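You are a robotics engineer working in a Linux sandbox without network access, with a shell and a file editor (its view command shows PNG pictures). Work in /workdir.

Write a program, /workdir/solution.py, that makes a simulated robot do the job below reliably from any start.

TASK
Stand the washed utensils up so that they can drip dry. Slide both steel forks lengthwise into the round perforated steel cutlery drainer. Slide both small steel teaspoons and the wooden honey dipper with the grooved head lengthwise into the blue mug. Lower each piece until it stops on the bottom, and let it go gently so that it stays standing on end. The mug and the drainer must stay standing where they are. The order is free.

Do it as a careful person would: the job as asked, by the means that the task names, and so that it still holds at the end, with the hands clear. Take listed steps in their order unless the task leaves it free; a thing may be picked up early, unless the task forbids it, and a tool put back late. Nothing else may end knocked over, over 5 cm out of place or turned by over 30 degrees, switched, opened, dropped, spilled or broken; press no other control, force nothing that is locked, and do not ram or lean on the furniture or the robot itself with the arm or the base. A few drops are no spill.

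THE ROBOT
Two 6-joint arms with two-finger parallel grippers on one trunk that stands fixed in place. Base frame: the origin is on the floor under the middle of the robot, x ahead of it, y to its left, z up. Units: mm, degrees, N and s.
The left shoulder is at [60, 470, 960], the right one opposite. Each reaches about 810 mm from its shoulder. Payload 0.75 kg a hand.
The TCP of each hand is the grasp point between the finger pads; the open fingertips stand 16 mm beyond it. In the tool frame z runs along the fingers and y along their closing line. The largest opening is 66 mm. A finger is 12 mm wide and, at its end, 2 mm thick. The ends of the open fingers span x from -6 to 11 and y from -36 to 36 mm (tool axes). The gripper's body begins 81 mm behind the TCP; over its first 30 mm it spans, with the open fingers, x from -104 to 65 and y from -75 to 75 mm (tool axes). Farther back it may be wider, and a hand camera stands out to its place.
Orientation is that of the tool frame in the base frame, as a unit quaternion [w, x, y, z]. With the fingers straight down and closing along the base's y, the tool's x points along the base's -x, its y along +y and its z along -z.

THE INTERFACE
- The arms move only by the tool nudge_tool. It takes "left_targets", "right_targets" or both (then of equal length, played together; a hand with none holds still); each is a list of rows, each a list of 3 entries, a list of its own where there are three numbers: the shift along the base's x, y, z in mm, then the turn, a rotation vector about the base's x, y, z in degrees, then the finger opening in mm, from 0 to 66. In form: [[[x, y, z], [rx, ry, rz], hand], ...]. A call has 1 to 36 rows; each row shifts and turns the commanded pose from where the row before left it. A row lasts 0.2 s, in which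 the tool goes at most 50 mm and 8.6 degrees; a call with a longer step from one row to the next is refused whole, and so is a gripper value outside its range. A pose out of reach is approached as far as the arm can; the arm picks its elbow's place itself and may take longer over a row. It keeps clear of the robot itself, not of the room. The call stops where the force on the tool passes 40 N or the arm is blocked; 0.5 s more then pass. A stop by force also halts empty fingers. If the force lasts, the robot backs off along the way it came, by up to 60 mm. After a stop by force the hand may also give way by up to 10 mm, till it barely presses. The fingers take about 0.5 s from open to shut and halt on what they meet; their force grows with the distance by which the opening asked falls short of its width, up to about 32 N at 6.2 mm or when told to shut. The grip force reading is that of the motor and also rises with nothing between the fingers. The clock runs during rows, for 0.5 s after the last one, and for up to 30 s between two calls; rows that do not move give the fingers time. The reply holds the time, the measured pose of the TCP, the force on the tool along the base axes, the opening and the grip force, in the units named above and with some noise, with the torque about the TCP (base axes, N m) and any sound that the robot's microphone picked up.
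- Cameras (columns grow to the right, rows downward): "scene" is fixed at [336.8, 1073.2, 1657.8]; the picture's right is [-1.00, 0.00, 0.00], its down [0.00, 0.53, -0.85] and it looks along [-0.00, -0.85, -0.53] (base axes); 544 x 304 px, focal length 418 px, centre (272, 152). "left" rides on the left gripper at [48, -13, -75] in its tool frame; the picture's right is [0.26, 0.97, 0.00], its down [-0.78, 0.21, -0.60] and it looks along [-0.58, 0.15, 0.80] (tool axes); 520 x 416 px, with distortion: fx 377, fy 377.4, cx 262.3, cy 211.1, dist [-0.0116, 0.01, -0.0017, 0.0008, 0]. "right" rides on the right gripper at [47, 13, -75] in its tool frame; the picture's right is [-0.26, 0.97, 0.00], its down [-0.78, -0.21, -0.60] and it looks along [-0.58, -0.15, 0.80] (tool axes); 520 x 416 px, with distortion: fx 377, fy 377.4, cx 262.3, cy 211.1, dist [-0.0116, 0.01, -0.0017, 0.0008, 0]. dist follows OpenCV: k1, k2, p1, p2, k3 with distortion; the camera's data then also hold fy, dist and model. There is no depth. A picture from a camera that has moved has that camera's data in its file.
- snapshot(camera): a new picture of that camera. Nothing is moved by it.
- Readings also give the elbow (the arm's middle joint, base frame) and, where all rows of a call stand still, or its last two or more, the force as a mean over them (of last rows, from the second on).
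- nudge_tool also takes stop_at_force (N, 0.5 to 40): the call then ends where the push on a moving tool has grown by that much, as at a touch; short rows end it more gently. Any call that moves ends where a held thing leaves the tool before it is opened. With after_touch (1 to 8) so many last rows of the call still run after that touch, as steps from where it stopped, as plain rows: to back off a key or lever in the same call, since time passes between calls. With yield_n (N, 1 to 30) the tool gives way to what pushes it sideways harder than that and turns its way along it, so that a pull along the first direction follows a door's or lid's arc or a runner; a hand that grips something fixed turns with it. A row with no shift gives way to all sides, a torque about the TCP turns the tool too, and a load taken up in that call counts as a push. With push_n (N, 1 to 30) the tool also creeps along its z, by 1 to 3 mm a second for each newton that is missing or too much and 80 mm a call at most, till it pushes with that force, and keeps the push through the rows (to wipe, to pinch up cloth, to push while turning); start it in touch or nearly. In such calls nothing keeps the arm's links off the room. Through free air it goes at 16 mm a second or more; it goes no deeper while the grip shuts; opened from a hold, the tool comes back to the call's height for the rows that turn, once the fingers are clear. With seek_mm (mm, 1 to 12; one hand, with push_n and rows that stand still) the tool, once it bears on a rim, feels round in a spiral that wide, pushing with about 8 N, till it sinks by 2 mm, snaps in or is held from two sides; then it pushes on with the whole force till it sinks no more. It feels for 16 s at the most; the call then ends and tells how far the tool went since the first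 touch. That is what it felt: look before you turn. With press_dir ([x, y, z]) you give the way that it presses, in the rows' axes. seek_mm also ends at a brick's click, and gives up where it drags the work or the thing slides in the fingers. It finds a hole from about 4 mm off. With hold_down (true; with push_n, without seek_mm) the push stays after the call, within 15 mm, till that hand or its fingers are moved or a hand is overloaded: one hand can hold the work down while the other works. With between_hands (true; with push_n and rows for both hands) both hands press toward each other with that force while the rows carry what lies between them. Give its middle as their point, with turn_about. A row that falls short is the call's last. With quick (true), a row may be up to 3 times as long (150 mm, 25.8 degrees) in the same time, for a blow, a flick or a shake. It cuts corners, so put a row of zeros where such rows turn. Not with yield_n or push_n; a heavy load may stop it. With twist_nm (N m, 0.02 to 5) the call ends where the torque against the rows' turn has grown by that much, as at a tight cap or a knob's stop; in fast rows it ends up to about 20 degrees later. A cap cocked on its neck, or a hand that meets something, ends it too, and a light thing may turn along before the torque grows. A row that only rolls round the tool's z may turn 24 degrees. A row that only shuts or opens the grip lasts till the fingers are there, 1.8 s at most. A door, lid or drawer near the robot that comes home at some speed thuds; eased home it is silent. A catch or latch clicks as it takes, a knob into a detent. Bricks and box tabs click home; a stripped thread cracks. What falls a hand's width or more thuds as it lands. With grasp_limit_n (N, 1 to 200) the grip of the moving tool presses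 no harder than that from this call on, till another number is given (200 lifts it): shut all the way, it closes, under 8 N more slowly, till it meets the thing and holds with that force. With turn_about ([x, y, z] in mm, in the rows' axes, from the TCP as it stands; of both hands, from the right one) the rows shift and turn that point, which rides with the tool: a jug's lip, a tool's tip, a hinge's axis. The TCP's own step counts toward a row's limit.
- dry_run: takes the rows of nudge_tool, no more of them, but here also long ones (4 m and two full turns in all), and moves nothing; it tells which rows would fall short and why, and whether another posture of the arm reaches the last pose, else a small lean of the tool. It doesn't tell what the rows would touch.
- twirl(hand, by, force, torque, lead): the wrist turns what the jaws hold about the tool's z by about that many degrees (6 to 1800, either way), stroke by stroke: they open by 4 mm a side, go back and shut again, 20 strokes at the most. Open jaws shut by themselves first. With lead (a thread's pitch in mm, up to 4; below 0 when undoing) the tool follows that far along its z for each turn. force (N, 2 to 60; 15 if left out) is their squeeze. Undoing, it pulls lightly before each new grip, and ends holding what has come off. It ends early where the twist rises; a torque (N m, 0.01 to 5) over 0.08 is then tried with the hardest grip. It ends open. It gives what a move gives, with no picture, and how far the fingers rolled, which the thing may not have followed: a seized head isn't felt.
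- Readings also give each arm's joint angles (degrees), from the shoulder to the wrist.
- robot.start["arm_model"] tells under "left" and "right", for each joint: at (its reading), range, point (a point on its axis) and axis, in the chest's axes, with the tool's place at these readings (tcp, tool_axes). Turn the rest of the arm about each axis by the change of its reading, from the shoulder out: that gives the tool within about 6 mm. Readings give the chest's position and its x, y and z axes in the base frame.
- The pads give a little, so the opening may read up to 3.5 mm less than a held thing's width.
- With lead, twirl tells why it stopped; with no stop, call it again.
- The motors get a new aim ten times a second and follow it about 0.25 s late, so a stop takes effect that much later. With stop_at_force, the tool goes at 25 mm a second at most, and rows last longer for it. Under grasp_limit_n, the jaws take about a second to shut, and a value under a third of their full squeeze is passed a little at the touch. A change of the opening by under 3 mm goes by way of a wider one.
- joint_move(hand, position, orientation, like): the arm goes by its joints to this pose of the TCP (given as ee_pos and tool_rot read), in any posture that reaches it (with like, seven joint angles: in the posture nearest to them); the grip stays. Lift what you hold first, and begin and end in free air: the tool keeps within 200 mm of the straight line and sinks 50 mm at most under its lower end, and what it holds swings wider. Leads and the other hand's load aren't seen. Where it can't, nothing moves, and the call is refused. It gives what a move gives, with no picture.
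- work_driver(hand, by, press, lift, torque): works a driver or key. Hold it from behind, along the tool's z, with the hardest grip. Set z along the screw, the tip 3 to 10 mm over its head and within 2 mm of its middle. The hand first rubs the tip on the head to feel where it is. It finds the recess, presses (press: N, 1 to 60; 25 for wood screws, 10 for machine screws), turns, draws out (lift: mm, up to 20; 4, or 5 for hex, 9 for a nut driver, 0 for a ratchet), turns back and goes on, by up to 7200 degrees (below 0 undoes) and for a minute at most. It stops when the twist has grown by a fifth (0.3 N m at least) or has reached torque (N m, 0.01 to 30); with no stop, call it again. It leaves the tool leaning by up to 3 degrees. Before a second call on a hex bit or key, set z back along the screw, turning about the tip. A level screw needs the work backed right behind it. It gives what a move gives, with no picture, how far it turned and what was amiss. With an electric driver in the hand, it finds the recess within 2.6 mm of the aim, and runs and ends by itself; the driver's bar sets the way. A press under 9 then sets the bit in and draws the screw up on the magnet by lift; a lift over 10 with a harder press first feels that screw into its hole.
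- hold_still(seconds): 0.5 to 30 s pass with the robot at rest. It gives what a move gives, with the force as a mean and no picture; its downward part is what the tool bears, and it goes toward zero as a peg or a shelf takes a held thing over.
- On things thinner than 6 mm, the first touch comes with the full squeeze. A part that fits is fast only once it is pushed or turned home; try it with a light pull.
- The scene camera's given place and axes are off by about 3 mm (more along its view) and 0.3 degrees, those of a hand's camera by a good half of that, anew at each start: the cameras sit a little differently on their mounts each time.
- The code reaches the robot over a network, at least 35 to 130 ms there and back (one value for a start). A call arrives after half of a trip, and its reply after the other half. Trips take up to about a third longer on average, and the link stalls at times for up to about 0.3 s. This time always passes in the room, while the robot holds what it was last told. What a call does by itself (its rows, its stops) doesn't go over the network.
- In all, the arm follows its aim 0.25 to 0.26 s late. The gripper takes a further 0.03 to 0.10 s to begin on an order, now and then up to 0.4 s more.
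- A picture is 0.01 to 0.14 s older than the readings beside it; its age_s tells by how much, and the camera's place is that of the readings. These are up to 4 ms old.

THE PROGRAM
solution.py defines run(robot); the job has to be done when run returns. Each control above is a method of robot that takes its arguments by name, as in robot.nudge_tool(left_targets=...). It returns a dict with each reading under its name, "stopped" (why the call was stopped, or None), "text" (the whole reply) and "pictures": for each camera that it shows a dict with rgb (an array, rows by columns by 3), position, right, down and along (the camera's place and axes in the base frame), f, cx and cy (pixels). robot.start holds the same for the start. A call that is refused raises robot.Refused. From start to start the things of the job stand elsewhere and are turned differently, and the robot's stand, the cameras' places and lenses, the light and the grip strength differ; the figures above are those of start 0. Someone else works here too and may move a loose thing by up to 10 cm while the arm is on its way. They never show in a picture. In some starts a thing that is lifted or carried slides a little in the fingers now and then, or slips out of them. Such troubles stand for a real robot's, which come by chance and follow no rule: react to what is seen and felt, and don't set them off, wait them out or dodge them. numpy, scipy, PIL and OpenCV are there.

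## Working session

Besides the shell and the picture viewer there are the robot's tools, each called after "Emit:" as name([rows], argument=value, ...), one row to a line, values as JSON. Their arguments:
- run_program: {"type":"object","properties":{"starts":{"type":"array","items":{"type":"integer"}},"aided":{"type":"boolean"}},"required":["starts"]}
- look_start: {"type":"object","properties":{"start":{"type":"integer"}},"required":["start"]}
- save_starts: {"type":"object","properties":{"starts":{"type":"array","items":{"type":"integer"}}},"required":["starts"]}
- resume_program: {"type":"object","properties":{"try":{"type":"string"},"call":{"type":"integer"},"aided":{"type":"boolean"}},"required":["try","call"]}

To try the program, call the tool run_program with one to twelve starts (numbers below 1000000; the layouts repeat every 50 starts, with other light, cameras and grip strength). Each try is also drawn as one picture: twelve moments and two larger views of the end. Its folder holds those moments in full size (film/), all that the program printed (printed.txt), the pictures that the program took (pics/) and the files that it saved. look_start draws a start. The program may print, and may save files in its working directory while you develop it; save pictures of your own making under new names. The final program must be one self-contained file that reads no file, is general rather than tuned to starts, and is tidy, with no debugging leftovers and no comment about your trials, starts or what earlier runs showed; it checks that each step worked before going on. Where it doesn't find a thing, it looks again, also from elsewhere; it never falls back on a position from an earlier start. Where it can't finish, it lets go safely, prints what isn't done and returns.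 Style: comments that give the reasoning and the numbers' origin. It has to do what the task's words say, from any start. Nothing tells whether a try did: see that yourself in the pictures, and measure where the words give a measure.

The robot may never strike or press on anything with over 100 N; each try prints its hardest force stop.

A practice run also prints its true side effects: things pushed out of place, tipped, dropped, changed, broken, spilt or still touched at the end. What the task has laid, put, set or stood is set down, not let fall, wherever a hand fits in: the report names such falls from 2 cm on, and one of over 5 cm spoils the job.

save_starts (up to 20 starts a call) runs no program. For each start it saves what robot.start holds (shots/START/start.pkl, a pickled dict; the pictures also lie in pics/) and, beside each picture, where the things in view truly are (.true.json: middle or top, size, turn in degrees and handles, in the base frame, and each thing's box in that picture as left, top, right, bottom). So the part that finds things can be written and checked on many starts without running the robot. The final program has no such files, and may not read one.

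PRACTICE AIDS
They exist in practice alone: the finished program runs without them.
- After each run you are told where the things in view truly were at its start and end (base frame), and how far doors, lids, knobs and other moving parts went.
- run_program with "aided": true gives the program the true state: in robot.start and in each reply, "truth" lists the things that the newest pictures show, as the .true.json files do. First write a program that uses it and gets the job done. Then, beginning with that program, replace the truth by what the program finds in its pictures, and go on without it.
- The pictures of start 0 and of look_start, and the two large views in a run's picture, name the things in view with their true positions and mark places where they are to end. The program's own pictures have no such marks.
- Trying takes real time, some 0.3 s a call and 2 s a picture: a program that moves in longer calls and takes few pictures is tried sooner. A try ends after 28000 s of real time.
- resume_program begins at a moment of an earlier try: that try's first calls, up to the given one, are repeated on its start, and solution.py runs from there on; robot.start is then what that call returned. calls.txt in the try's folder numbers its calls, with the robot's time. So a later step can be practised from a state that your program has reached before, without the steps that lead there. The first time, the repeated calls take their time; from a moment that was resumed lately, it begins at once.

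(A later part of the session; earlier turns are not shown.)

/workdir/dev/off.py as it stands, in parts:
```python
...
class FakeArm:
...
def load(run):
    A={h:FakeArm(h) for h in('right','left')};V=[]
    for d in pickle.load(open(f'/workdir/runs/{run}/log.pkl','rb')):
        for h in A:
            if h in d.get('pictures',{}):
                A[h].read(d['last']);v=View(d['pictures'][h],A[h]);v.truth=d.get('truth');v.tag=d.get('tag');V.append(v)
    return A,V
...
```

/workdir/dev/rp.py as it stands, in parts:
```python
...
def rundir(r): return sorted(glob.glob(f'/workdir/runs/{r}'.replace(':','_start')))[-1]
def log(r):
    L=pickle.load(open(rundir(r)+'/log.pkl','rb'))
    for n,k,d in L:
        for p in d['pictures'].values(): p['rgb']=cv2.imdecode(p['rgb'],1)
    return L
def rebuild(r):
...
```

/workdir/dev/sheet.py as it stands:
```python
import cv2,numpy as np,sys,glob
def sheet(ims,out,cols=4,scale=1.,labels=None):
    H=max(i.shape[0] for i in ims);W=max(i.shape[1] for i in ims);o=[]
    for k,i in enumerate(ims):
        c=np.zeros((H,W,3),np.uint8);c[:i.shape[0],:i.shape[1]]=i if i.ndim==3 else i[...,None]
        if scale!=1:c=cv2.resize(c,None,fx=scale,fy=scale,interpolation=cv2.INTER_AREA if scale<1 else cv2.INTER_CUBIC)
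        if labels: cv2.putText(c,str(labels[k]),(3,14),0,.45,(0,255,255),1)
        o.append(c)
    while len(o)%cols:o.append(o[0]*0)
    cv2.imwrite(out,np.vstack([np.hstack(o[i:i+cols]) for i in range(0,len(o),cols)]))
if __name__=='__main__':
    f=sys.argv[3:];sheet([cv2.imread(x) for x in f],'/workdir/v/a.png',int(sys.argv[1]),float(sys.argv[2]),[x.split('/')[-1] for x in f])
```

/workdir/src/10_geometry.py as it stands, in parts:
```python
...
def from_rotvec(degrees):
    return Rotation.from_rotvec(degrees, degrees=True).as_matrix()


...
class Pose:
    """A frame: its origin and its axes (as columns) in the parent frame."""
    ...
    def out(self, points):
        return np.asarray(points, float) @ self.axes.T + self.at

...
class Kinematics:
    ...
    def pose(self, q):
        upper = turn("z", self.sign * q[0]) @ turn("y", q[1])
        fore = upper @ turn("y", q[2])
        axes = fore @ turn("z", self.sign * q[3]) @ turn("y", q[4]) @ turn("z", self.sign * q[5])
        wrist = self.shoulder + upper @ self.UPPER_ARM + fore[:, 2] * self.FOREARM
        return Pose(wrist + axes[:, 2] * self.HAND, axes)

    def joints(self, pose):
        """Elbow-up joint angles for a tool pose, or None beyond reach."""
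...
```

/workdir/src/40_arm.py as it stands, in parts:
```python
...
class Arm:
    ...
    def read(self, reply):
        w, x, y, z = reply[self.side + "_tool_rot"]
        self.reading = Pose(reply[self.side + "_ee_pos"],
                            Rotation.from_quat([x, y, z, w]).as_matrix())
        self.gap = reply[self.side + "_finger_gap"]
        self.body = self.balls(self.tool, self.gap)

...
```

```bash
cd /workdir && cat src/60_job.py dev/hook.py dev/rp.py dev/ev.py dev/off.py
```

```text
# ---------------------------------------------------------------- the job

# A sweep of each camera over its half of the worktop, 200 mm or more above it and short of the
# rack. The wrist turns widely so that all joint offsets show. Rows: x, y, z, heading, tilt, roll.
SURVEY = {
    "right": [(290, -250, 1130, 0, -12, 0), (300, -310, 1120, 50, -8, 0),
              (330, -330, 1100, 90, -12, 0), (350, -260, 1150, -45, -15, 0),
              (370, -250, 1180, -90, -25, 8), (480, -320, 1180, -120, -40, 5),
              (520, -290, 1230, -130, -55, 5), (410, -240, 1210, -115, -60, 10),
              (320, -110, 1200, -105, -50, 15)],
    "left": [(270, 230, 1130, 0, -12, 0), (270, 260, 1120, -50, -10, 0),
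             (300, 280, 1100, -90, -15, 0), (290, 220, 1150, 45, -15, 0),
             (300, 220, 1180, 90, -25, -18), (300, 150, 1180, 105, -40, -18),
             (300, 50, 1200, 105, -50, -15), (300, 60, 1220, 100, -45, -35),
             (300, 0, 1220, 100, -60, -20)]}
PARKED = {"right": (300, -400, 1170, -100, -30, 0), "left": (300, 350, 1170, 100, -30, 0)}
REACH = np.array([150.0, -540.0]), np.array([750.0, 420.0])  # the corners of what is searched


def listed(row):
    return Pose(row[:3], hand_axes(*row[3:]))


class Job:
    def __init__(self, robot):
        self.right, self.left = self.arms = [Arm(robot, "right"), Arm(robot, "left")]
        self.mug = Vessel("mug", radius=39, wall=3, height=95, depth=88)
        self.drainer = Vessel("drainer", radius=57, wall=3, height=135, depth=132)
        self.vessels = [self.mug, self.drainer]

    def survey(self):
        calibration = Calibration(self.arms)
        self.left.move(Pose([250, 350, 1150], hand_axes(0)))
        for arm in self.arms:
            for row in SURVEY[arm.side]:
                arm.move(listed(row), step=40)
                calibration.add(arm.look())
            arm.move(listed(PARKED[arm.side]), step=40)
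        note("calibration", calibration.solve(), self.right.errors, self.left.errors)
        views = {arm: [view for view in calibration.views if view.arm is arm] for arm in self.arms}
        for arm in self.arms:
            arm.wood = wood_warmth(views[arm])
        self.mug.find(calibration.views, *REACH)
        self.mug.find_handle(calibration.views)
        self.drainer.find(views[self.right], *REACH)
        self.room = Room(self.arms, self.vessels, Plan(calibration.views, *REACH, self.vessels))
        self.lying = {arm: Plan(views[arm], *REACH, self.vessels).pieces() for arm in self.arms}

    def travel(self, arm, goal):
        arm.follow(self.room.route(arm, goal))

    def look_at(self, arm, point, distance, count):
        views = []
        arm.opening = arm.WIDE
        for _ in range(count):
            for pose in self.room.outlooks(arm, point, distance):
                eye = (pose @ arm.eye).at
                if all(np.linalg.norm(eye - view.camera().at) > 0.3 * distance for view in views):
                    path = self.room.route(arm, pose)
                    if path:
                        arm.follow(path)
                        views.append(arm.look())
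                        break
        return views

    def pick(self, arm, piece):
        arm.opening = PICK_OPENING
        grasp = self.room.grasp(arm, piece)
        if grasp is None:
            raise Setback("no room")
        self.travel(arm, grasp.shifted(HOVER * UP))
        views = []
        for height in (22, 11):
            views.append(arm.look())
            old = piece
            piece = fit_lying(views, piece.shape, piece.pose.out([piece.shape.length / 2, 0, 0]),
                              bearing(piece.pose.axes[:, 0]), lift=0.0)
            note("refit", piece.score, piece.pose.at - old.pose.at)
            grasp = piece.pose @ old.pose.inverse() @ grasp
            arm.move(grasp.shifted(height * UP), step=10)
        touch = arm.sink(grasp, 11, 20)
        arm.set_fingers(0)
        held = piece.moved(arm.tool.inverse())
        note("gap", arm.gap, "held", held.pose.at, held.spine[-1])
        arm.held = piece.moved(grasp.inverse())
        arm.look()
        arm.move(arm.tool.shifted(60 * UP), step=12)
        note("lifted", arm.gap)
        arm.look()

    def place(self, arm, vessel):
        stance = self.room.stance(arm, vessel)
        ready = stance.shifted((vessel.depth + ENTRY + 20) * UP)
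        self.travel(arm, self.room.peek(arm, vessel, ready))
        views = [arm.look()]
        old = vessel.rim
        vessel.find(views, old - 120, old + 120)
        note("rim moved", vessel.rim - old, "gap", arm.gap)
        stance = stance.shifted(vessel.rim - old)
        self.travel(arm, ready.shifted(vessel.rim - old))
        arm.look()
        for height in (vessel.depth + 25, vessel.depth + 10, 40, 12):
            arm.move(stance.shifted(height * UP), step=8)
        arm.sink(stance, 12, 18)
        arm.look()
        for opening in (arm.gap + 4, RELEASE_OPENING):
            arm.set_fingers(opening)
        vessel.contents.append(arm.held.moved(arm.tool.shifted(-vessel.rim)))
        arm.held = None
        arm.move(arm.tool.shifted(-45 * arm.tool.axes[:, 2] + 10 * UP), step=8)
        arm.move(arm.tool.shifted(60 * UP))
        views = self.look_at(arm, vessel.rim, 200, 3)
        vessel.find(views, vessel.rim - 120, vessel.rim + 120)

    def work(self):
        self.survey()
        for arm, shape, vessel in ((self.right, FORK, self.drainer), (self.right, FORK, self.drainer), (self.right, DIPPER, self.mug),
                                   (self.left, DEEP_SPOON, self.mug), (self.left, FLAT_SPOON, self.mug)):
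            piece = next(piece for piece in self.lying[arm] if piece.shape is shape)
            self.lying[arm].remove(piece)
            note("=====", shape.name, piece.middle)
            try:
                self.pick(arm, piece)
                self.place(arm, vessel)
            except Setback as why:
                note("SETBACK", why)
                arm.look()
                arm.held = None
                arm.set_fingers(30)
                arm.move(arm.tool.shifted(50 * UP))
            if shape is DIPPER:
                self.travel(arm, listed(PARKED[arm.side]))


def run(robot):
    Job(robot).work()


# ---- dev hook
import pickle as _pk, traceback as _tb
np.set_printoptions(precision=1,suppress=True,linewidth=200)
_LOG=[]
_NF=open('notes.txt','w')
def note(*a): print(f'[{len(_LOG)-1}]',*[round(float(x),2) if isinstance(x,(float,np.floating)) else x for x in a],file=_NF,flush=True)
def _slim(d):
    d=dict(d);d['pictures']={k:{**p,'rgb':cv2.imencode('.png',np.ascontiguousarray(p['rgb']))[1]} for k,p in d.get('pictures',{}).items()};return d
class _Rec:
    def __init__(s,r): s._r=r;s.start=r.start;s.Refused=r.Refused;_LOG.append(('start',{},_slim(r.start)))
    def __getattr__(s,n):
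        def f(**k):
            d=getattr(s._r,n)(**k);_LOG.append((n,k,_slim(d)));return d
        return f
_run=run
def run(robot):
    try: _run(_Rec(robot))
    finally: _pk.dump(_LOG,open('log.pkl','wb'))
"logs of dev builds: L=log('010_start0'); arms,views=rebuild(run) gives {index:View} with the run's calibration"
from off import *
import off,re,os
def rundir(r): return sorted(glob.glob(f'/workdir/runs/{r}'.replace(':','_start')))[-1]
def log(r):
    L=pickle.load(open(rundir(r)+'/log.pkl','rb'))
    for n,k,d in L:
        for p in d['pictures'].values(): p['rgb']=cv2.imdecode(p['rgb'],1)
    return L
def rebuild(r):
    L=log(r);A={h:FakeArm(h) for h in('right','left')};V={}
    for i,(n,k,d) in enumerate(L):
        if n=='snapshot':
            if k['camera'] in A: v=V[i]=View(d['pictures'][k['camera']],A[k['camera']]);v.truth=d.get('truth');v.i=i
        else:
            for a in A.values(): a.read(d)
    S=list(V.values())[:sum(map(len,SURVEY.values()))];f=rundir(r)+'/err.pkl'
    if not os.path.exists(f):
        C=Calibration(list(A.values()))
        for v in S: C.add(v)
        C.solve();pickle.dump({h:A[h].errors for h in A},open(f,'wb'))
    for h,e in pickle.load(open(f,'rb')).items(): A[h].errors=e;A[h].wood=wood_warmth([v for v in S if v.arm is A[h]])
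    return A,V
def draw(v,im,P,c=(0,255,0),closed=True): cv2.polylines(im,[np.int32(np.clip(v.pixels(P),-9e3,9e3)*8)],closed,c,1,cv2.LINE_AA,3)
def drawp(v,im,p,c=(0,255,0)): draw(v,im,p.shape.outline(p.pose.at[None],p.pose.axes[None],v.camera().at)[0],c)
def bgr(v): return v.rgb[...,::-1].copy()
if __name__=='__main__':
    L=log(sys.argv[1]);I=[]
    for a in sys.argv[4:]:
        a=[int(x) for x in a.split('-')];I+=[i for i in range(a[0],min(len(L),a[-1]+1)) if L[i][0]=='snapshot']
    sheet([list(L[i][2]['pictures'].values())[0]['rgb'][...,::-1] for i in I],'/workdir/v/a.png',int(sys.argv[2]),float(sys.argv[3]),I)
"events seen in the truth of aided runs: things that jump, and in-hand changes"
from rp import *
N=('fork','teaspoon','small spoon','honey dipper','mug','cutlery drainer')
for r in sorted(glob.glob('/workdir/runs/'+sys.argv[1].replace(':','_start')+'*' * (':' not in sys.argv[1]))):
    L=pickle.load(open(r+'/log.pkl','rb'));print(r[14:]);A={h:FakeArm(h) for h in('right','left')};K={};rel=None
    for i,(n,k,d) in enumerate(L):
        if n!='snapshot':
            for a in A.values(): a.read(d)
            t=d['t']
            if d.get('stopped'): print('  ',i,t,d['stopped'][:110])
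        H=[a for a in A.values() if a.gap<13]
        if not H: rel=None
        for u in d.get('truth') or []:
            if 'centre' not in u: continue
            c=np.array(u['centre']);kn=K.setdefault(u['name'],[]);dist=min([np.linalg.norm(c-x) for x in kn]+[999])
            if dist>1.8:
                if H and u['name'] in N[:4] and np.linalg.norm(c-H[0].reading.at)<110:
                    p=H[0].reading.into(c)
                    if rel is None: rel=p
                    if np.linalg.norm(p-rel)>2.2: print('  ',i,t,'in hand',u['name'],rel,'->',p,'gap',H[0].gap);rel=p
                elif len(kn)>=(2 if u['name']=='fork' else 1) and (u['name'] in N[4:] or u['name'] in N and c[2]<950): print('  ',i,t,'MOVED',u['name'],round(dist),c,u['yaw'],u['tilt'],'hands',[round(np.linalg.norm(a.reading.at-c)) for a in A.values()])
                kn.append(c)
"offline helpers: load src/*.py into this namespace and rebuild Views from logs"
import glob,pickle,sys,time
sys.path.insert(0,'/workdir/dev')
from sheet import sheet
for _f in sorted(glob.glob('/workdir/src/*.py')): exec(compile(open(_f).read(),_f,'exec'))
np.set_printoptions(precision=1,suppress=True,linewidth=220)
START=pickle.load(open('/workdir/shots/0/start.pkl','rb'))
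class FakeArm:
    def __init__(s,side): s.side=side;s.model=Kinematics(side,START);s.errors=np.zeros(12)
    def read(s,d):
        s.reading=Pose(d[s.side+'_ee_pos'],Rotation.from_quat(d[s.side+'_tool_rot'],scalar_first=True).as_matrix());s.gap=d[s.side+'_finger_gap']
def load(run):
    A={h:FakeArm(h) for h in('right','left')};V=[]
    for d in pickle.load(open(f'/workdir/runs/{run}/log.pkl','rb')):
        for h in A:
            if h in d.get('pictures',{}):
                A[h].read(d['last']);v=View(d['pictures'][h],A[h]);v.truth=d.get('truth');v.tag=d.get('tag');V.append(v)
    return A,V
def truth(V):
    T={}
    for v in V:
        for t in v.truth:
            if 'centre' in t and t not in T.setdefault(t['name'],[]): T[t['name']].append(t)
    return T
S9=[2,3,4,8,9,11,13,15,22,25]
def loadc(s):
    A,V=load(f'009_start{s}');E=pickle.load(open(f'/workdir/runs/009_start{s}/err.pkl','rb'))
    for h in A: A[h].errors=E[h]
    return A,V
_lc=loadc
def loadc(s):
    A,V=_lc(s)
    for h in A: A[h].wood=wood_warmth([v for v in V if v.arm is A[h]])
    return A,V
def note(*a): print(*a)
```

```bash
cd /workdir && ls runs/012_start0 runs/012_start0/film | head -40; cat runs/012_start1/printed.txt | cut -c1-220 | head -90; cat dev/sheet.py dev/lay.py
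```

```text
runs/012_start0:
calls.txt
err.pkl
film
film.png
log.pkl
pics
printed.txt
solution.py

runs/012_start0/film:
00_0s.png
01_19s.png
02_43s.png
03_76s.png
04_94s.png
05_112s.png
06_149s.png
07_177s.png
08_212s.png
09_252s.png
10_316s.png
11_364s.png
[39] calibration 0.48 [ 1.1 -0.1  0.1 -2.3 -0.8 -1.5  1.1 -1.5 -0.2  0.   0.1  0. ] [-1.8  0.2 -0.5  4.6  0.5 -3.  -1.1  0.3  1.4  0.2 -0.2 -0.2]
[39] rim mug [350.3 -44.5 999.1] [0.53, 0.23, 0.0]
[39] rim drainer [ 611.8 -176.7 1035.5] [0.57, 0.21, 0.2]
[39] ===== fork [ 345.6 -280.   906.1]
[39] grasp fork 20 0 0 48.16
[41] refit 0.42 [ 0.5 -2.   0. ]
[43] refit 0.47 [ 0.  -0.2  0. ]
[49] sink [10.7  7.6  4.6  3.3  3.3  3.2] [ 2.  -0.2  3.2]
[51] gap 10.5 held [20.  -0.1 19.2] [-175.     0.3   -0.8]
[53] lifted 10.5
[54] stance 60 -30 10 [ 21.9 -17.5   0. ] 6.76 447.89 16.21 21.77
[56] rim drainer [ 611.8 -175.2 1033.5] [0.38, 0.0, 0.19]
[56] rim moved [0. 0. 0.] gap 10.5
[71] sink [16.4 15.  11.2  9.6  7.5  5.1  2.4 -0.3 -0.4 -0.6] [-2.7  0.7 -0.6]
[81] rim drainer [ 610.8 -176.4 1031.4] [0.54, 0.2, 0.0]
[81] ===== fork [ 405.6 -280.   906. ]
[81] grasp fork 20 0 0 60.2
[83] refit 0.42 [ 0.2 -2.   0. ]
[85] refit 0.49 [0.4 0.  0. ]
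[92] sink [11.4  8.7  6.8  4.4  3.   3.   3. ] [-0.2 -0.5  3. ]
[94] gap 10.5 held [20.8  2.1 19.3] [-174.     2.1   -2.6]
[96] lifted 10.5
[97] stance -15 -30 10 [-12.1 -25.2   0. ] 7.29 17.6 16.21 42.25
[100] rim drainer [ 613.3 -176.1 1035. ] [0.4, 0.18, 0.18]
[100] rim moved [0. 0. 0.] gap 10.5
[112] sink [11.9  9.3  7.   4.7  3.3  3.3  3.2] [ 0.6 -1.7  3.2]
[123] rim drainer [ 611.2 -177.4 1032.8] [0.49, 0.0, 0.19]
[123] ===== honey dipper [ 469.  -226.4  909.3]
[123] grasp honey dipper 22 0 0 22.19
[125] refit 0.41 [-0.6 -1.6  0. ]
[127] refit 0.44 [-0.1 -0.2  0. ]
[134] sink [10.9  8.2  5.7  3.1  1.3  1.2  1.1] [ 0.6 -1.6  1.1]
[136] gap 6.7 held [23.4 -0.3 17.3] [-134.4    0.3    2.4]
[138] lifted 6.7
[139] stance 0 0 10 [10.  0.  0.] 6.95 463.88 22.58 46.21
[142] rim mug [353.2 -42.3 995.5] [0.47, 0.0, 0.0]
[142] rim moved [ 2.9  2.3 -3.6] gap 6.7
[155] sink [11.4  9.1  6.6  4.1  1.5  0.3  0.2  0.1] [0.6 0.  0.1]
[167] rim mug [351.2 -42.7 999. ] [0.51, 0.16, 0.11]
[169] ===== deep teaspoon [328.  154.  906.3]
[169] grasp deep teaspoon 14 0 0 67.33
[171] refit 0.33 [2.2 1.6 0. ]
[173] refit 0.34 [-0.1 -2.1  0. ]
[181] sink [11.5  7.6  6.1  3.8  0.6  0.5  0.5  0.4] [-0.6 -1.2  0.4]
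[183] gap 8.0 held [14.9  4.3 16.7] [-125.1    4.3    8.5]
[185] lifted 8.0
[186] stance -30 -60 10 [-16.   0.   0.] 6.17 9.6 19.37 37.12
[188] rim mug [355.4 -46.7 989.6] [0.5, 0.0, 0.18]
[188] rim moved [ 4.2 -4.  -9.4] gap 8.0
[201] sink [13.5 10.5  8.2  6.   3.6  1.3  0.5  0.4] [-0.8  0.7  0.4]
[213] rim mug [352.7 -46.4 990.5] [0.51, 0.12, 0.1]
[213] ===== flat teaspoon [407.6 231.8 899.3]
[213] grasp flat teaspoon 14 0 0 25.12
[216] refit 0.42 [2.9 3.4 0. ]
[218] refit 0.44 [0.4 0.8 0. ]
[225] sink [11.4  8.9  6.5  4.2  2.3  2.3  2.2] [-0.7 -0.5  2.2]
[227] gap 8.4 held [12.7 -2.8 18.1] [-127.3   -2.3   12.7]
[229] lifted 8.4
[230] stance -90 -60 10 [-3.1 21.8  0. ] 6.67 8.31 13.64 31.24
[232] rim mug [353.1 -50.6 992. ] [0.43, 0.17, 0.15]
[232] rim moved [ 0.4 -4.2  1.5] gap 8.4
[246] sink [12.5  8.9  6.6  4.3  2.3 -0.3 -1.2 -1.2 -1.3] [-0.7  2.2 -1.3]
[259] rim mug [353.1 -45.8 989.9] [0.46, 0.0, 0.1]
import cv2,numpy as np,sys,glob
def sheet(ims,out,cols=4,scale=1.,labels=None):
    H=max(i.shape[0] for i in ims);W=max(i.shape[1] for i in ims);o=[]
    for k,i in enumerate(ims):
        c=np.zeros((H,W,3),np.uint8);c[:i.shape[0],:i.shape[1]]=i if i.ndim==3 else i[...,None]
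        if scale!=1:c=cv2.resize(c,None,fx=scale,fy=scale,interpolation=cv2.INTER_AREA if scale<1 else cv2.INTER_CUBIC)
        if labels: cv2.putText(c,str(labels[k]),(3,14),0,.45,(0,255,255),1)
        o.append(c)
    while len(o)%cols:o.append(o[0]*0)
    cv2.imwrite(out,np.vstack([np.hstack(o[i:i+cols]) for i in range(0,len(o),cols)]))
if __name__=='__main__':
    f=sys.argv[3:];sheet([cv2.imread(x) for x in f],'/workdir/v/a.png',int(sys.argv[1]),float(sys.argv[2]),[x.split('/')[-1] for x in f])
import json,pickle,sys,glob
def things(s):
    out=[];seen=set()
    for c in ['scene','right','left']:
        for t in json.load(open(f'shots/{s}/pics/000_{c}.true.json'))['things']:
            k=(t['name'],str(t.get('centre',t.get('top'))))
            if k not in seen: seen.add(k);out.append(t)
    return out
if __name__=='__main__':
  for s in range(40):
    l=f'{s:2d} '
    for t in things(s):
        if 'centre' in t and t['name'] in('fork','teaspoon','small spoon','honey dipper','mug','cutlery drainer','black plate','bamboo dish rack'):
            l+=f"{t['name'][:4]}{[int(v) for v in t['centre']]}y{int(t['yaw'])} ".replace(', ',',')
    print(l)
  import collections
  print(collections.Counter((t['name'],str(t.get('size')),t.get('tilt')) for s in range(40) for t in things(s)))
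```

View /workdir/start0/pics/000_scene.png

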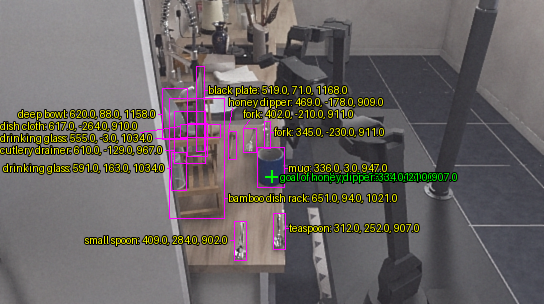

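View /workdir/runs/012_start1/film.png

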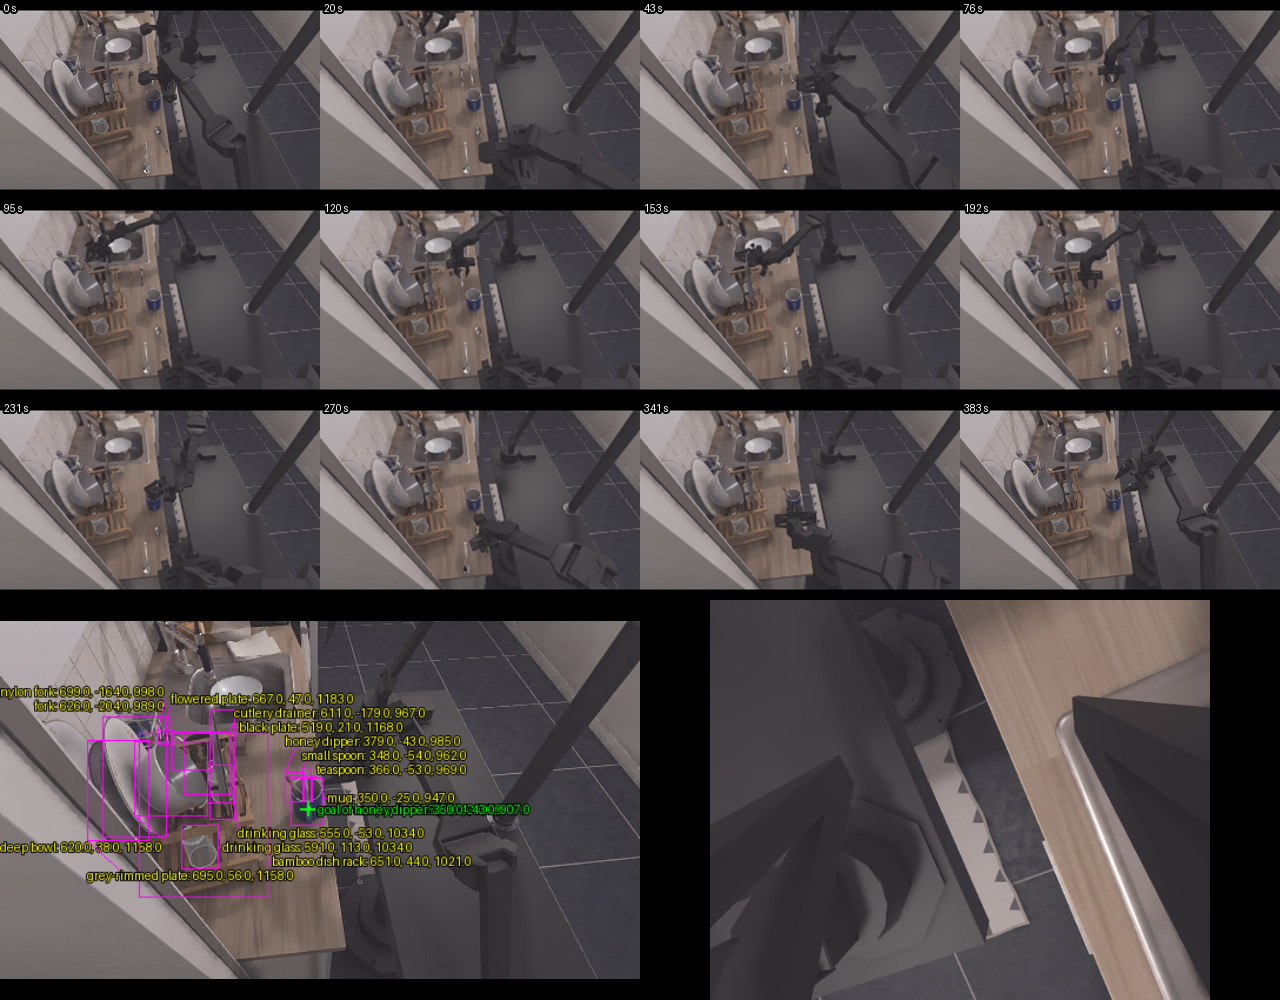

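```bash
cd /workdir && python3 dev/lay.py | head -14 | cut -c1-260; python3 - <<'E'
import pickle
L=pickle.load(open('runs/012_start1/log.pkl','rb'))
print(L[259][0]);
for t in L[259][2]['truth']: print(t)
print(L[250][2]['text'])
print([i for i,l in enumerate(L) if l[0]=='snapshot'])
E
```

```text
 0 fork[345,-230,911]y-90 fork[402,-210,911]y83 teas[312,252,907]y90 smal[409,284,902]y0 hone[469,-178,909]y0 mug[336,3,947]y-85 blac[519,71,1168]y-80 cutl[610,-129,967]y-72 bamb[651,94,1021]y-80 
 1 fork[345,-280,911]y-90 fork[405,-280,911]y-90 teas[328,158,907]y-74 smal[409,234,902]y0 hone[469,-228,909]y0 mug[350,-25,947]y90 blac[519,21,1168]y-80 bamb[651,44,1021]y-80 cutl[610,-179,967]y-72 
 2 fork[395,-230,911]y-90 fork[449,-172,911]y-81 teas[389,245,907]y-101 smal[459,284,902]y0 hone[519,-178,909]y0 mug[425,-5,947]y168 blac[569,71,1168]y-80 cutl[660,-129,967]y-72 bamb[701,94,1021]y-80 
 3 fork[289,-219,911]y-104 fork[360,-253,912]y96 teas[283,245,907]y75 smal[359,284,902]y0 hone[419,-178,909]y0 mug[303,89,947]y7 blac[469,71,1168]y-80 cutl[560,-129,967]y-72 bamb[601,94,1021]y-80 
 4 fork[359,-290,911]y87 fork[405,-280,911]y-90 teas[328,213,907]y-108 smal[409,234,902]y0 hone[469,-228,909]y0 mug[365,-79,947]y-178 blac[519,21,1168]y-80 cutl[591,-203,967]y-92 bamb[651,44,1021]y-80 
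 5 fork[351,-206,911]y87 fork[405,-230,911]y-90 teas[337,238,907]y93 smal[409,284,902]y0 hone[469,-178,909]y0 mug[372,-16,947]y-2 blac[519,71,1168]y-80 cutl[569,-144,967]y170 bamb[651,94,1021]y-80 
 6 fork[289,-336,911]y-83 fork[355,-330,911]y-90 teas[279,157,907]y88 smal[359,184,902]y0 hone[419,-278,909]y0 blac[469,-29,1168]y-80 mug[347,-127,947]y83 cutl[560,-229,967]y-72 bamb[601,-6,1021]y-80 
 7 fork[345,-280,911]y-90 fork[399,-295,911]y-89 teas[335,223,907]y78 smal[409,234,902]y0 hone[469,-228,909]y0 mug[376,-88,947]y-128 blac[519,21,1168]y-80 cutl[610,-179,967]y-72 bamb[651,44,1021]y-80 
 8 fork[291,-193,911]y-85 fork[355,-230,911]y-90 teas[303,140,907]y-169 smal[359,284,902]y0 hone[419,-178,909]y0 mug[327,10,947]y-92 blac[469,71,1168]y-80 cutl[560,-129,967]y-72 bamb[601,94,1021]y-80 
 9 fork[295,-330,911]y-90 fork[355,-330,911]y-90 teas[288,191,907]y-93 smal[359,184,902]y0 hone[419,-278,909]y0 mug[323,-162,947]y2 cutl[560,-229,967]y-72 
10 fork[286,-327,911]y-78 fork[355,-330,911]y-90 teas[263,141,907]y-91 smal[359,184,902]y0 hone[419,-278,909]y0 mug[305,-137,947]y20 cutl[560,-229,967]y-72 blac[469,-29,1168]y-80 
11 fork[295,-230,911]y-90 fork[353,-206,911]y-95 teas[289,182,907]y-102 smal[359,284,902]y0 hone[419,-178,909]y0 mug[314,-27,947]y34 blac[469,71,1168]y-80 cutl[507,-151,967]y-93 bamb[601,94,1021]y-80 
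12 fork[345,-280,911]y-90 fork[405,-280,911]y-90 teas[372,106,907]y17 smal[409,234,902]y0 hone[469,-228,909]y0 mug[349,-50,947]y104 blac[519,21,1168]y-80 cutl[610,-179,967]y-72 bamb[651,44,1021]y-80 
13 fork[345,-330,911]y-90 fork[401,-358,912]y93 teas[356,29,907]y-9 smal[409,184,902]y0 hone[469,-278,909]y0 mug[361,-141,947]y-59 blac[519,-29,1168]y-80 cutl[579,-241,967]y102 
snapshot
{'name': 'fork', 'centre': [612.0, -168.0, 983.0], 'size': [195.0, 25.0, 22.0], 'yaw': -64.0, 'tilt': 59, 'foot_top_z': [894.0, 1072.0], 'handles': [[604.0, -152.0, 1004.0]]}
{'name': 'fork', 'centre': [626.0, -204.0, 989.0], 'size': [195.0, 25.0, 22.0], 'yaw': -174.0, 'tilt': 66, 'foot_top_z': [896.0, 1083.0], 'handles': [[641.0, -202.0, 1013.0]]}
{'name': 'teaspoon', 'centre': [366.0, -53.0, 969.0], 'size': [140.0, 29.0, 14.0], 'yaw': 168.0, 'tilt': 67, 'foot_top_z': [901.0, 1038.0], 'handles': [[374.0, -55.0, 987.0]]}
{'name': 'mug', 'top': [350.0, -43.0, 907.0], 'size': [51.0, 51.0], 'yaw': 90.0}
{'name': 'small spoon', 'centre': [348.0, -54.0, 962.0], 'size': [30.0, 6.0, 140.0], 'yaw': 0.0, 'tilt': 143, 'foot_top_z': [904.0, 1021.0]}
{'name': 'honey dipper', 'centre': [379.0, -43.0, 985.0], 'size': [24.0, 24.0, 158.0], 'yaw': -99.0, 'tilt': 169, 'foot_top_z': [905.0, 1066.0]}
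{'name': 'mug', 'centre': [350.0, -25.0, 947.0], 'size': [116.0, 78.0, 95.0], 'yaw': 90.0, 'tilt': 0, 'foot_top_z': [900.0, 995.0], 'handles': [[350.0, 28.0, 955.0]]}
{'name': 'black plate', 'centre': [519.0, 21.0, 1168.0], 'size': [224.0, 224.0, 19.0], 'yaw': -80.0, 'tilt': 95, 'foot_top_z': [1054.0, 1282.0]}
{'name': 'drinking glass', 'centre': [555.0, -53.0, 1034.0], 'size': [60.0, 58.0, 85.0], 'yaw': -89.0, 'tilt': 175, 'foot_top_z': [988.0, 1079.0]}
{'name': 'drinking glass', 'centre': [591.0, 113.0, 1034.0], 'size': [60.0, 58.0, 85.0], 'yaw': -10.0, 'tilt': 175, 'foot_top_z': [988.0, 1079.0]}
{'name': 'deep bowl', 'centre': [620.0, 38.0, 1158.0], 'size': [140.0, 136.0, 69.0], 'yaw': -77.0, 'tilt': 64, 'foot_top_z': [1082.0, 1235.0]}
{'name': 'bamboo dish rack', 'centre': [651.0, 44.0, 1021.0], 'size': [248.0, 347.0, 243.0], 'yaw': -80.0, 'tilt': 0, 'foot_top_z': [900.0, 1142.0]}
{'name': 'flowered plate', 'centre': [667.0, 47.0, 1183.0], 'size': [236.0, 236.0, 19.0], 'yaw': -77.0, 'tilt': 84, 'foot_top_z': [1057.0, 1309.0]}
{'name': 'cutlery drainer', 'centre': [611.0, -179.0, 967.0], 'size': [114.0, 114.0, 135.0], 'yaw': -72.0, 'tilt': 0, 'foot_top_z': [900.0, 1035.0]}
{'name': 'grey-rimmed plate', 'centre': [695.0, 56.0, 1158.0], 'size': [210.0, 210.0, 19.0], 'yaw': -78.0, 'tilt': 77, 'foot_top_z': [1051.0, 1264.0]}
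{'name': 'nylon fork', 'centre': [699.0, -164.0, 998.0], 'size': [36.0, 5.0, 194.0], 'yaw': -21.0, 'tilt': 15, 'foot_top_z': [904.0, 1093.0]}
t: 361.2
left_ee_pos: [304.3, -29.3, 1013.9]
left_tool_rot: [-0.454, -0.473, 0.578, -0.486]
left_contact_force: [-3.4, 3.2, 4.2]
left_mean force: [-3.73, 3.28, 3.12]
left_wrist_torque: [0.0, 0.02, 0.09]
left_finger_gap: 24.4
left_gripper_force: 0.2
left_joint angles: [49.5, 20.2, 0.0, 107.6, 116.5, 50.8, 37.6]
left_elbow: [164.1, 349.1, 1221.0]
right_ee_pos: [294.7, -399.2, 1182.5]
right_tool_rot: [-0.199, 0.749, 0.6, 0.196]
right_contact_force: [-0.3, 0.6, -0.1]
right_mean force: [0.41, 0.19, 0.37]
right_wrist_torque: [0.02, 0.02, 0.02]
right_finger_gap: 65.9
right_gripper_force: 0.1
right_joint angles: [-9.1, -22.4, 0.0, 94.8, 34.0, 106.4, 103.7]
right_elbow: [1.1, -461.1, 1259.9]
left joints allow a turn about the tool's z of: [210.0, -130.0]
chest position: [-0.3, -0.0, 959.9]
chest axes: [[1.0, 0.0, 0.0], [0.0, 1.0, 0.0], [0.0, 0.0, 1.0]]
[3, 5, 7, 9, 11, 13, 15, 17, 19, 22, 24, 26, 28, 30, 32, 34, 36, 38, 41, 43, 52, 54, 56, 58, 73, 79, 81, 83, 85, 95, 97, 100, 102, 114, 120, 123, 125, 127, 137, 139, 142, 144, 157, 163, 165, 167, 171, 173, 184, 186, 188, 190, 203, 209, 211, 213, 216, 218, 228, 230, 232, 234, 248, 254, 256, 259]
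```

```bash
cd /workdir && sed -n '/honey/,$p' runs/012_start2/printed.txt | cut -c1-200 | grep -v refit; cat > dev/q2.py <<'E'
from rp import *
r=sys.argv[1];L=log(r);A,V=rebuild(r)
for i in range(int(sys.argv[2]),int(sys.argv[3])):
    n,k,d=L[i]
    if n!='snapshot':
        a=A['left' if 'left_targets' in k else 'right'];a.read(d);T=a.model.pose(a.model.joints(a.reading)+a.errors[:6])
        print(i,d['t'],T.at,'x',(T.axes[:,0]*100).round(),'gap',a.gap,'F',d[a.side+'_contact_force'],d['stopped'] or '')
    else:
        print(i,'   ',[(t['name'][:5],t['centre'],t['tilt']) for t in d['truth'] if 'centre' in t and t['name'] in('teaspoon','small spoon','honey dipper','mug')])
E
python3 dev/q2.py 012:2 180 210
```

```text
[118] ===== honey dipper [ 512.6 -171.   912.5]
[118] grasp honey dipper 22 0 8 31.22
[129] sink [11.2  8.8  2.5  0.7  0.7  0.7  0.8] [-2.1 -0.3  0.8]
[131] gap 6.5 held [22.7  1.7 16.9] [-135.2    4.3    2.8]
[133] lifted 6.5
[134] stance 75 0 10 [3.1 9.5 0. ] 6.96 484.04 22.58 20.4
[136] rim mug [ 435.5   -3.4 1004.1] [0.47, 0.13, 0.15]
[136] rim moved [-0.6 -5.   8.2] gap 6.5
[150] sink [12.2  9.3  7.1  3.4  0.9 -1.4 -2.5 -2.5 -2.7] [-3.6 -2.4 -2.7]
[163] rim mug [434.3  -3.8 997.8] [0.53, 0.0, 0.11]
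[165] ===== deep teaspoon [379.9 251.9 901. ]
[165] grasp deep teaspoon 14 0 0 79.1
[176] sink [11.5  8.3  6.6  3.2  1.6  1.5  1.4] [ 0.7 -0.4  1.4]
[178] gap 8.1 held [13.9  1.7 17.4] [-126.1    1.6    7.4]
[180] lifted 8.1
[181] stance 0 -60 18 [-22.   0.   0.] 5.98 4.59 15.52 26.41
[183] rim mug [444.    1.2 982.9] [0.4, 0.14, 0.0]
[183] rim moved [0. 0. 0.] gap 8.1
[200] sink, no touch [ 11.    9.3   8.3   6.3   5.3   4.    1.1  -3.5  -6.4 -11.5 -14.9 -16.5]
[211] rim mug [440.8  -1.2 986.3] [0.5, 0.12, 0.1]
[211] ===== flat teaspoon [447.5 293.  896. ]
[211] grasp flat teaspoon 14 0 0 21.52
[223] sink [10.8  7.2  4.4  1.5  0.3  0.3  0.3] [-1.5 -1.   0.3]
[225] gap 8.3 held [12.4 -3.4 16.3] [-127.6   -3.    10.7]
[227] lifted 8.3
[228] stance -30 -60 10 [-21.1   6.2   0. ] 5.45 -1.52 12.62 25.48
[231] rim mug [444.   -0.8 982.9] [0.49, 0.0, 0.17]
[231] rim moved [ 3.2  0.5 -3.5] gap 8.3
[241] sink [12.1  8.7  7.1  6.9  6.7] [0.2 1.8 6.7]
[253] rim mug [439.3  -1.1 987.6] [0.5, 0.0, 0.0]
180 285.0 [390.2 303.9 968.8] x [14. 99.  1.] gap 8.1 F [-1.2, -0.3, -9.5] 
181     [('teasp', [391.0, 244.0, 965.0], 3), ('small', [459.0, 284.0, 902.0], 89), ('honey', [448.0, 19.0, 984.0], 165), ('mug', [425.0, -5.0, 947.0], 0)]
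182 289.5 [ 308.    -3.4 1118.9] x [66. -2. 75.] gap 8.1 F [-3.7, 24.5, -11.8] 
183     [('teasp', [281.0, -10.0, 1082.0], 49), ('small', [459.0, 284.0, 902.0], 89), ('honey', [448.0, 19.0, 984.0], 165), ('mug', [425.0, -5.0, 947.0], 0)]
184 291.3 [ 421.3  -38.7 1167.1] x [ 12. -28.  95.] gap 8.1 F [-9.8, 28.2, -9.5] 
185     [('teasp', [422.0, -35.0, 1125.0], 85), ('small', [459.0, 284.0, 902.0], 89), ('honey', [448.0, 19.0, 984.0], 165), ('mug', [425.0, -5.0, 947.0], 0)]
186 292.7 [ 419.7  -40.  1128.4] x [ 11. -29.  95.] gap 8.1 F [8.6, -28.1, 4.4] 
187 293.6 [ 418.6  -36.9 1138.8] x [ 10. -25.  96.] gap 8.1 F [7.3, -19.1, 1.0] 
188 296.2 [ 415.1  -36.2 1080.7] x [ 10. -26.  96.] gap 8.3 F [-0.2, -2.5, 4.7] 
189 297.9 [ 420.9  -35.9 1042.2] x [ 11. -27.  96.] gap 8.3 F [1.8, -5.3, 5.8] 
190 298.9 [ 420.8  -35.8 1040.4] x [ 10. -27.  96.] gap 8.3 F [1.3, -4.8, 6.1] 
191 299.8 [ 420.9  -35.8 1039.5] x [ 10. -27.  96.] gap 8.3 F [1.5, -6.0, 5.7] 
192 300.8 [ 421.   -35.7 1037.4] x [ 10. -27.  96.] gap 8.3 F [0.5, -4.5, 6.0] 
193 301.7 [ 420.9  -35.6 1036.5] x [ 10. -27.  96.] gap 8.3 F [2.2, -5.7, 7.1] 
194 302.6 [ 421.1  -35.2 1035.1] x [  9. -27.  96.] gap 8.3 F [2.4, -5.7, 6.6] 
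195 303.6 [ 421.3  -34.4 1032.3] x [ 10. -27.  96.] gap 8.3 F [1.0, -5.4, 6.4] 
196 304.5 [ 421.4  -34.6 1027.7] x [ 10. -27.  96.] gap 8.3 F [1.5, -4.7, 6.4] 
197 305.5 [ 421.7  -34.5 1024.8] x [ 10. -27.  96.] gap 8.3 F [0.7, -5.0, 6.7] 
198 306.4 [ 421.   -33.3 1019.7] x [ 10. -27.  96.] gap 8.3 F [1.9, -4.3, 4.3] 
199 307.4 [ 420.8  -32.9 1016.3] x [ 10. -27.  96.] gap 8.3 F [2.1, -6.3, 4.7] 
200 308.3 [ 420.7  -33.1 1014.7] x [ 11. -27.  96.] gap 8.3 F [-1.5, 0.3, 4.2] 
201     [('teasp', [423.0, -30.0, 974.0], 83), ('small', [459.0, 284.0, 902.0], 89), ('honey', [424.0, -5.0, 975.0], 147), ('mug', [424.0, -6.0, 947.0], 0)]
202 309.7 [ 421.1  -33.2 1012.1] x [ 11. -28.  96.] gap 12.2 F [-3.1, 14.5, 1.7] 
203 311.0 [ 421.1  -33.3 1012.1] x [ 11. -28.  96.] gap 24.2 F [-4.2, 15.8, 1.6] 
204 313.0 [ 374.   -37.4 1023.3] x [ 11. -28.  95.] gap 24.2 F [6.7, -24.0, -3.2] 
205 314.3 [ 374.1  -38.4 1083.4] x [ 11. -28.  95.] gap 24.2 F [-0.9, 3.7, -8.6] 
206 316.5 [ 400.8   30.  1092.7] x [53. 41. 74.] gap 66.0 F [0.2, 1.1, -7.3] 
207     [('teasp', [450.0, -21.0, 966.0], 62), ('small', [459.0, 284.0, 902.0], 89), ('honey', [424.0, -5.0, 975.0], 147), ('mug', [424.0, -6.0, 947.0], 0)]
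208 318.4 [ 441.1   42.7 1103.7] x [83. 17. 53.] gap 66.0 F [14.2, -22.7, 11.5] 
209     [('teasp', [450.0, -21.0, 966.0], 62), ('small', [459.0, 284.0, 902.0], 89), ('honey', [424.0, -5.0, 975.0], 147), ('mug', [424.0, -6.0, 947.0], 0)]
```

```bash
cd /workdir && cat > dev/t1.py <<'E'
from rp import *
import matplotlib
E
python3 -c "import matplotlib" 2>&1; cat > dev/t1.py <<'E'
from rp import *
def track(r):
    L=pickle.load(open(rundir(r)+'/log.pkl','rb'));out={}
    for h in('right','left'):
        a=FakeArm(h);a.read(L[0][2]);C=a.reading;R=[];q0=a.model.joints(C)
        for i,(n,k,d) in enumerate(L):
            if h+'_targets' in k:
                path=[a.model.joints(C)]
                for s,w,g in k[h+'_targets']:
                    C=Pose(C.at+s,from_rotvec(w)@C.axes);path.append(a.model.joints(C))
                a.read(d);q=a.model.joints(a.reading)
                if d['stopped']: break
                R.append(dict(i=i,q=q,c=path[-1],dq=q-q0,path=np.array(path),F=d[h+'_contact_force'],qr=np.delete(d[h+'_joint angles'],2)));q0=q
        out[h]=R
    return out
if __name__=='__main__':
    np.set_printoptions(precision=2)
    R=track(sys.argv[1])[sys.argv[2]]
    for x in R:
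        if int(sys.argv[3])<=x['i']<int(sys.argv[4]): print(x['i'],len(x['path'])-1,'dq',x['dq'],'e',x['c']-x['q'],'qr-q',x['qr']-x['q'])
E
python3 dev/t1.py 012:2 left 165 206
```

```text
Traceback (most recent call last):
  File "<string>", line 1, in <module>
    import matplotlib
ModuleNotFoundError: No module named 'matplotlib'
166 28 dq [  22.75   27.75    6.9   -27.31  -27.25 -183.99] e [ 0.83 -0.1   0.95 -1.18 -2.69  0.56] qr-q [-0.1   0.15 -0.11 -0.02  0.05 -0.11]
168 4 dq [ 0.32  0.6   4.73  0.38 -7.12  0.67] e [ 0.9   0.35  1.34 -1.11 -2.78  1.54] qr-q [-0.02  0.15 -0.14 -0.01  0.07 -0.08]
170 3 dq [ 0.01  1.02  0.79 -0.21 -2.16  0.33] e [ 0.91  0.58  1.15 -1.58 -2.72  1.52] qr-q [ 0.07  0.13 -0.22 -0.2   0.03  0.19]
171 2 dq [ 0.07  0.42  0.1  -0.12 -0.58  0.26] e [ 0.84  0.37  1.3  -1.47 -2.6   1.27] qr-q [-0.    0.11 -0.13 -0.08  0.01 -0.07]
172 2 dq [ 0.04  0.25  0.02 -0.05 -0.16 -0.03] e [ 0.8   0.34  1.52 -1.43 -2.9   1.31] qr-q [-0.04  0.06 -0.15 -0.03 -0.04 -0.04]
173 2 dq [-0.02  0.25  0.39  0.02 -0.63 -0.06] e [ 0.82  0.31  1.38 -1.46 -2.73  1.38] qr-q [-0.02  0.12 -0.13 -0.05 -0.01  0.01]
174 2 dq [ 0.03  0.15  0.14  0.01 -0.29  0.01] e [ 0.79  0.38  1.48 -1.47 -2.9   1.38] qr-q [-0.05  0.07 -0.07 -0.06 -0.02  0.  ]
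175 2 dq [ 0.01 -0.02  0.05 -0.07 -0.18  0.03] e [ 0.79  0.62  1.66 -1.41 -3.17  1.36] qr-q [-0.05  0.09 -0.02  0.01 -0.04 -0.03]
176 2 dq [-0.04 -0.2   0.29  0.05 -0.45 -0.16] e [ 0.82  1.05  1.6  -1.47 -3.18  1.53] qr-q [-0.02  0.08 -0.01 -0.14 -0.08  0.13]
177 1 dq [ 0.02 -0.09  0.11 -0.01 -0.02  0.19] e [ 0.8   0.69  1.03 -1.47 -2.25  1.37] qr-q [-0.04  0.08 -0.12 -0.03  0.13 -0.06]
178 3 dq [ 0.21  0.05 -0.03 -0.32  0.6   0.21] e [ 0.59  0.64  1.07 -1.15 -2.86  1.15] qr-q [-0.05  0.12 -0.09 -0.01  0.03  0.02]
180 7 dq [ 0.03 -3.5  -7.4  -0.09 10.95  0.03] e [ 0.54 -1.87  0.78 -0.84 -2.27  0.57] qr-q [-0.09  0.13 -0.19 -0.01  0.09 -0.11]
182 17 dq [ 51.31  22.21 -48.35 -46.8   14.26 -34.9 ] e [-0.12 -1.96  3.18 -0.78 -3.16  1.32] qr-q [ 0.01  0.02 -0.03 -0.01 -0.07 -0.11]
184 6 dq [ -5.99  13.33 -11.27 -33.41 -13.66  -9.86] e [-0.45 -2.    3.71 -1.97 -2.52  3.05] qr-q [-0.    0.19 -0.36 -0.    0.09 -0.15]
186 4 dq [ 0.35  0.6   6.74 -2.85  0.43  6.92] e [-0.01 -2.99  2.67 -1.81 -1.48  2.6 ] qr-q [-0.05  0.09 -0.1  -0.05 -0.04  0.13]
187 2 dq [ 0.04 -1.    0.27 -0.52  0.09  1.87] e [ 0.01 -3.65  3.36 -1.8  -1.75  2.73] qr-q [-0.08  0.08 -0.17 -0.03 -0.13 -0.24]
188 10 dq [ 0.28  0.35 10.5  -3.1  -1.04 10.9 ] e [-0.24 -0.71  2.78 -1.96 -1.69  2.8 ] qr-q [-0.07  0.13 -0.18 -0.03 -0.08 -0.04]
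189 6 dq [-0.56  2.79  2.12 -0.99 -0.26  4.35] e [-0.31 -0.55  2.42 -2.07 -1.38  2.62] qr-q [-0.01  0.14 -0.3  -0.04  0.08 -0.2 ]
190 2 dq [ 0.02  0.2   0.11 -0.26  0.17  0.39] e [-0.32 -0.59  2.52 -1.93 -1.54  2.61] qr-q [-0.03  0.15 -0.21  0.02 -0.09 -0.19]
191 2 dq [-0.01  0.07  0.08 -0.05 -0.02  0.15] e [-0.31 -0.49  2.64 -1.99 -1.52  2.84] qr-q [-0.02  0.08 -0.08 -0.13 -0.07 -0.03]
192 2 dq [ 0.    0.17  0.22 -0.3   0.07  0.39] e [-0.31 -0.5   2.62 -1.81 -1.59  2.83] qr-q [-0.02  0.01 -0.   -0.13 -0.14 -0.02]
193 2 dq [-0.01 -0.1   0.53 -0.43 -0.17  0.55] e [-0.31 -0.23  2.27 -1.5  -1.42  2.66] qr-q [-0.02  0.21 -0.23  0.    0.03 -0.06]
194 2 dq [-0.03  0.08  0.24 -0.28  0.03  0.64] e [-0.28 -0.15  2.22 -1.33 -1.44  2.4 ] qr-q [ 0.01  0.13 -0.17  0.08 -0.   -0.2 ]
195 2 dq [-0.03  0.14  0.21  0.06  0.1   0.17] e [-0.25 -0.12  2.18 -1.5  -1.54  2.6 ] qr-q [-0.05  0.08 -0.08 -0.07 -0.1   0.03]
196 2 dq [-0.01  0.33  0.27 -0.12 -0.06  0.59] e [-0.24 -0.27  2.09 -1.49 -1.48  2.38] qr-q [-0.04  0.05 -0.15  0.04 -0.05 -0.16]
197 2 dq [-0.04  0.18  0.14  0.05 -0.08  0.28] e [-0.2  -0.27  2.12 -1.65 -1.4   2.47] qr-q [-0.    0.18 -0.19 -0.11  0.03 -0.13]
198 2 dq [ 0.03  0.08  0.78 -0.11  0.04  0.78] e [-0.23 -0.16  1.5  -1.65 -1.43  2.05] qr-q [-0.04  0.1  -0.17  0.   -0.01 -0.02]
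199 2 dq [0.01 0.2  0.23 0.04 0.05 0.32] e [-0.24 -0.18  1.43 -1.8  -1.48  2.09] qr-q [-0.05  0.1  -0.1  -0.03 -0.06 -0.03]
200 2 dq [ 0.    0.08  0.1   0.02 -0.09  0.07] e [-0.24 -0.07  1.48 -1.93 -1.37  2.38] qr-q [-0.05  0.11 -0.2  -0.05  0.04 -0.  ]
202 3 dq [-0.04  0.25  0.06 -0.12 -0.04  0.16] e [-0.21 -0.32  1.42 -1.81 -1.33  2.22] qr-q [-0.02  0.17 -0.26  0.07  0.08 -0.17]
203 3 dq [ 0.    0.02 -0.04  0.01  0.   -0.02] e [-0.21 -0.34  1.46 -1.82 -1.34  2.24] qr-q [-0.02  0.15 -0.22  0.06  0.07 -0.15]
204 7 dq [ 5.03 -2.6   2.51  1.85  4.83 -0.21] e [-0.14 -2.67  2.01 -1.49 -1.15  1.97] qr-q [-0.05  0.14 -0.23  0.01 -0.06 -0.24]
205 4 dq [ 0.03 -3.18 -6.04  1.89  0.75 -9.71] e [-0.18 -2.93  1.4  -1.22 -1.67  2.04] qr-q [-0.08  0.02  0.01 -0.09 -0.21  0.07]
```

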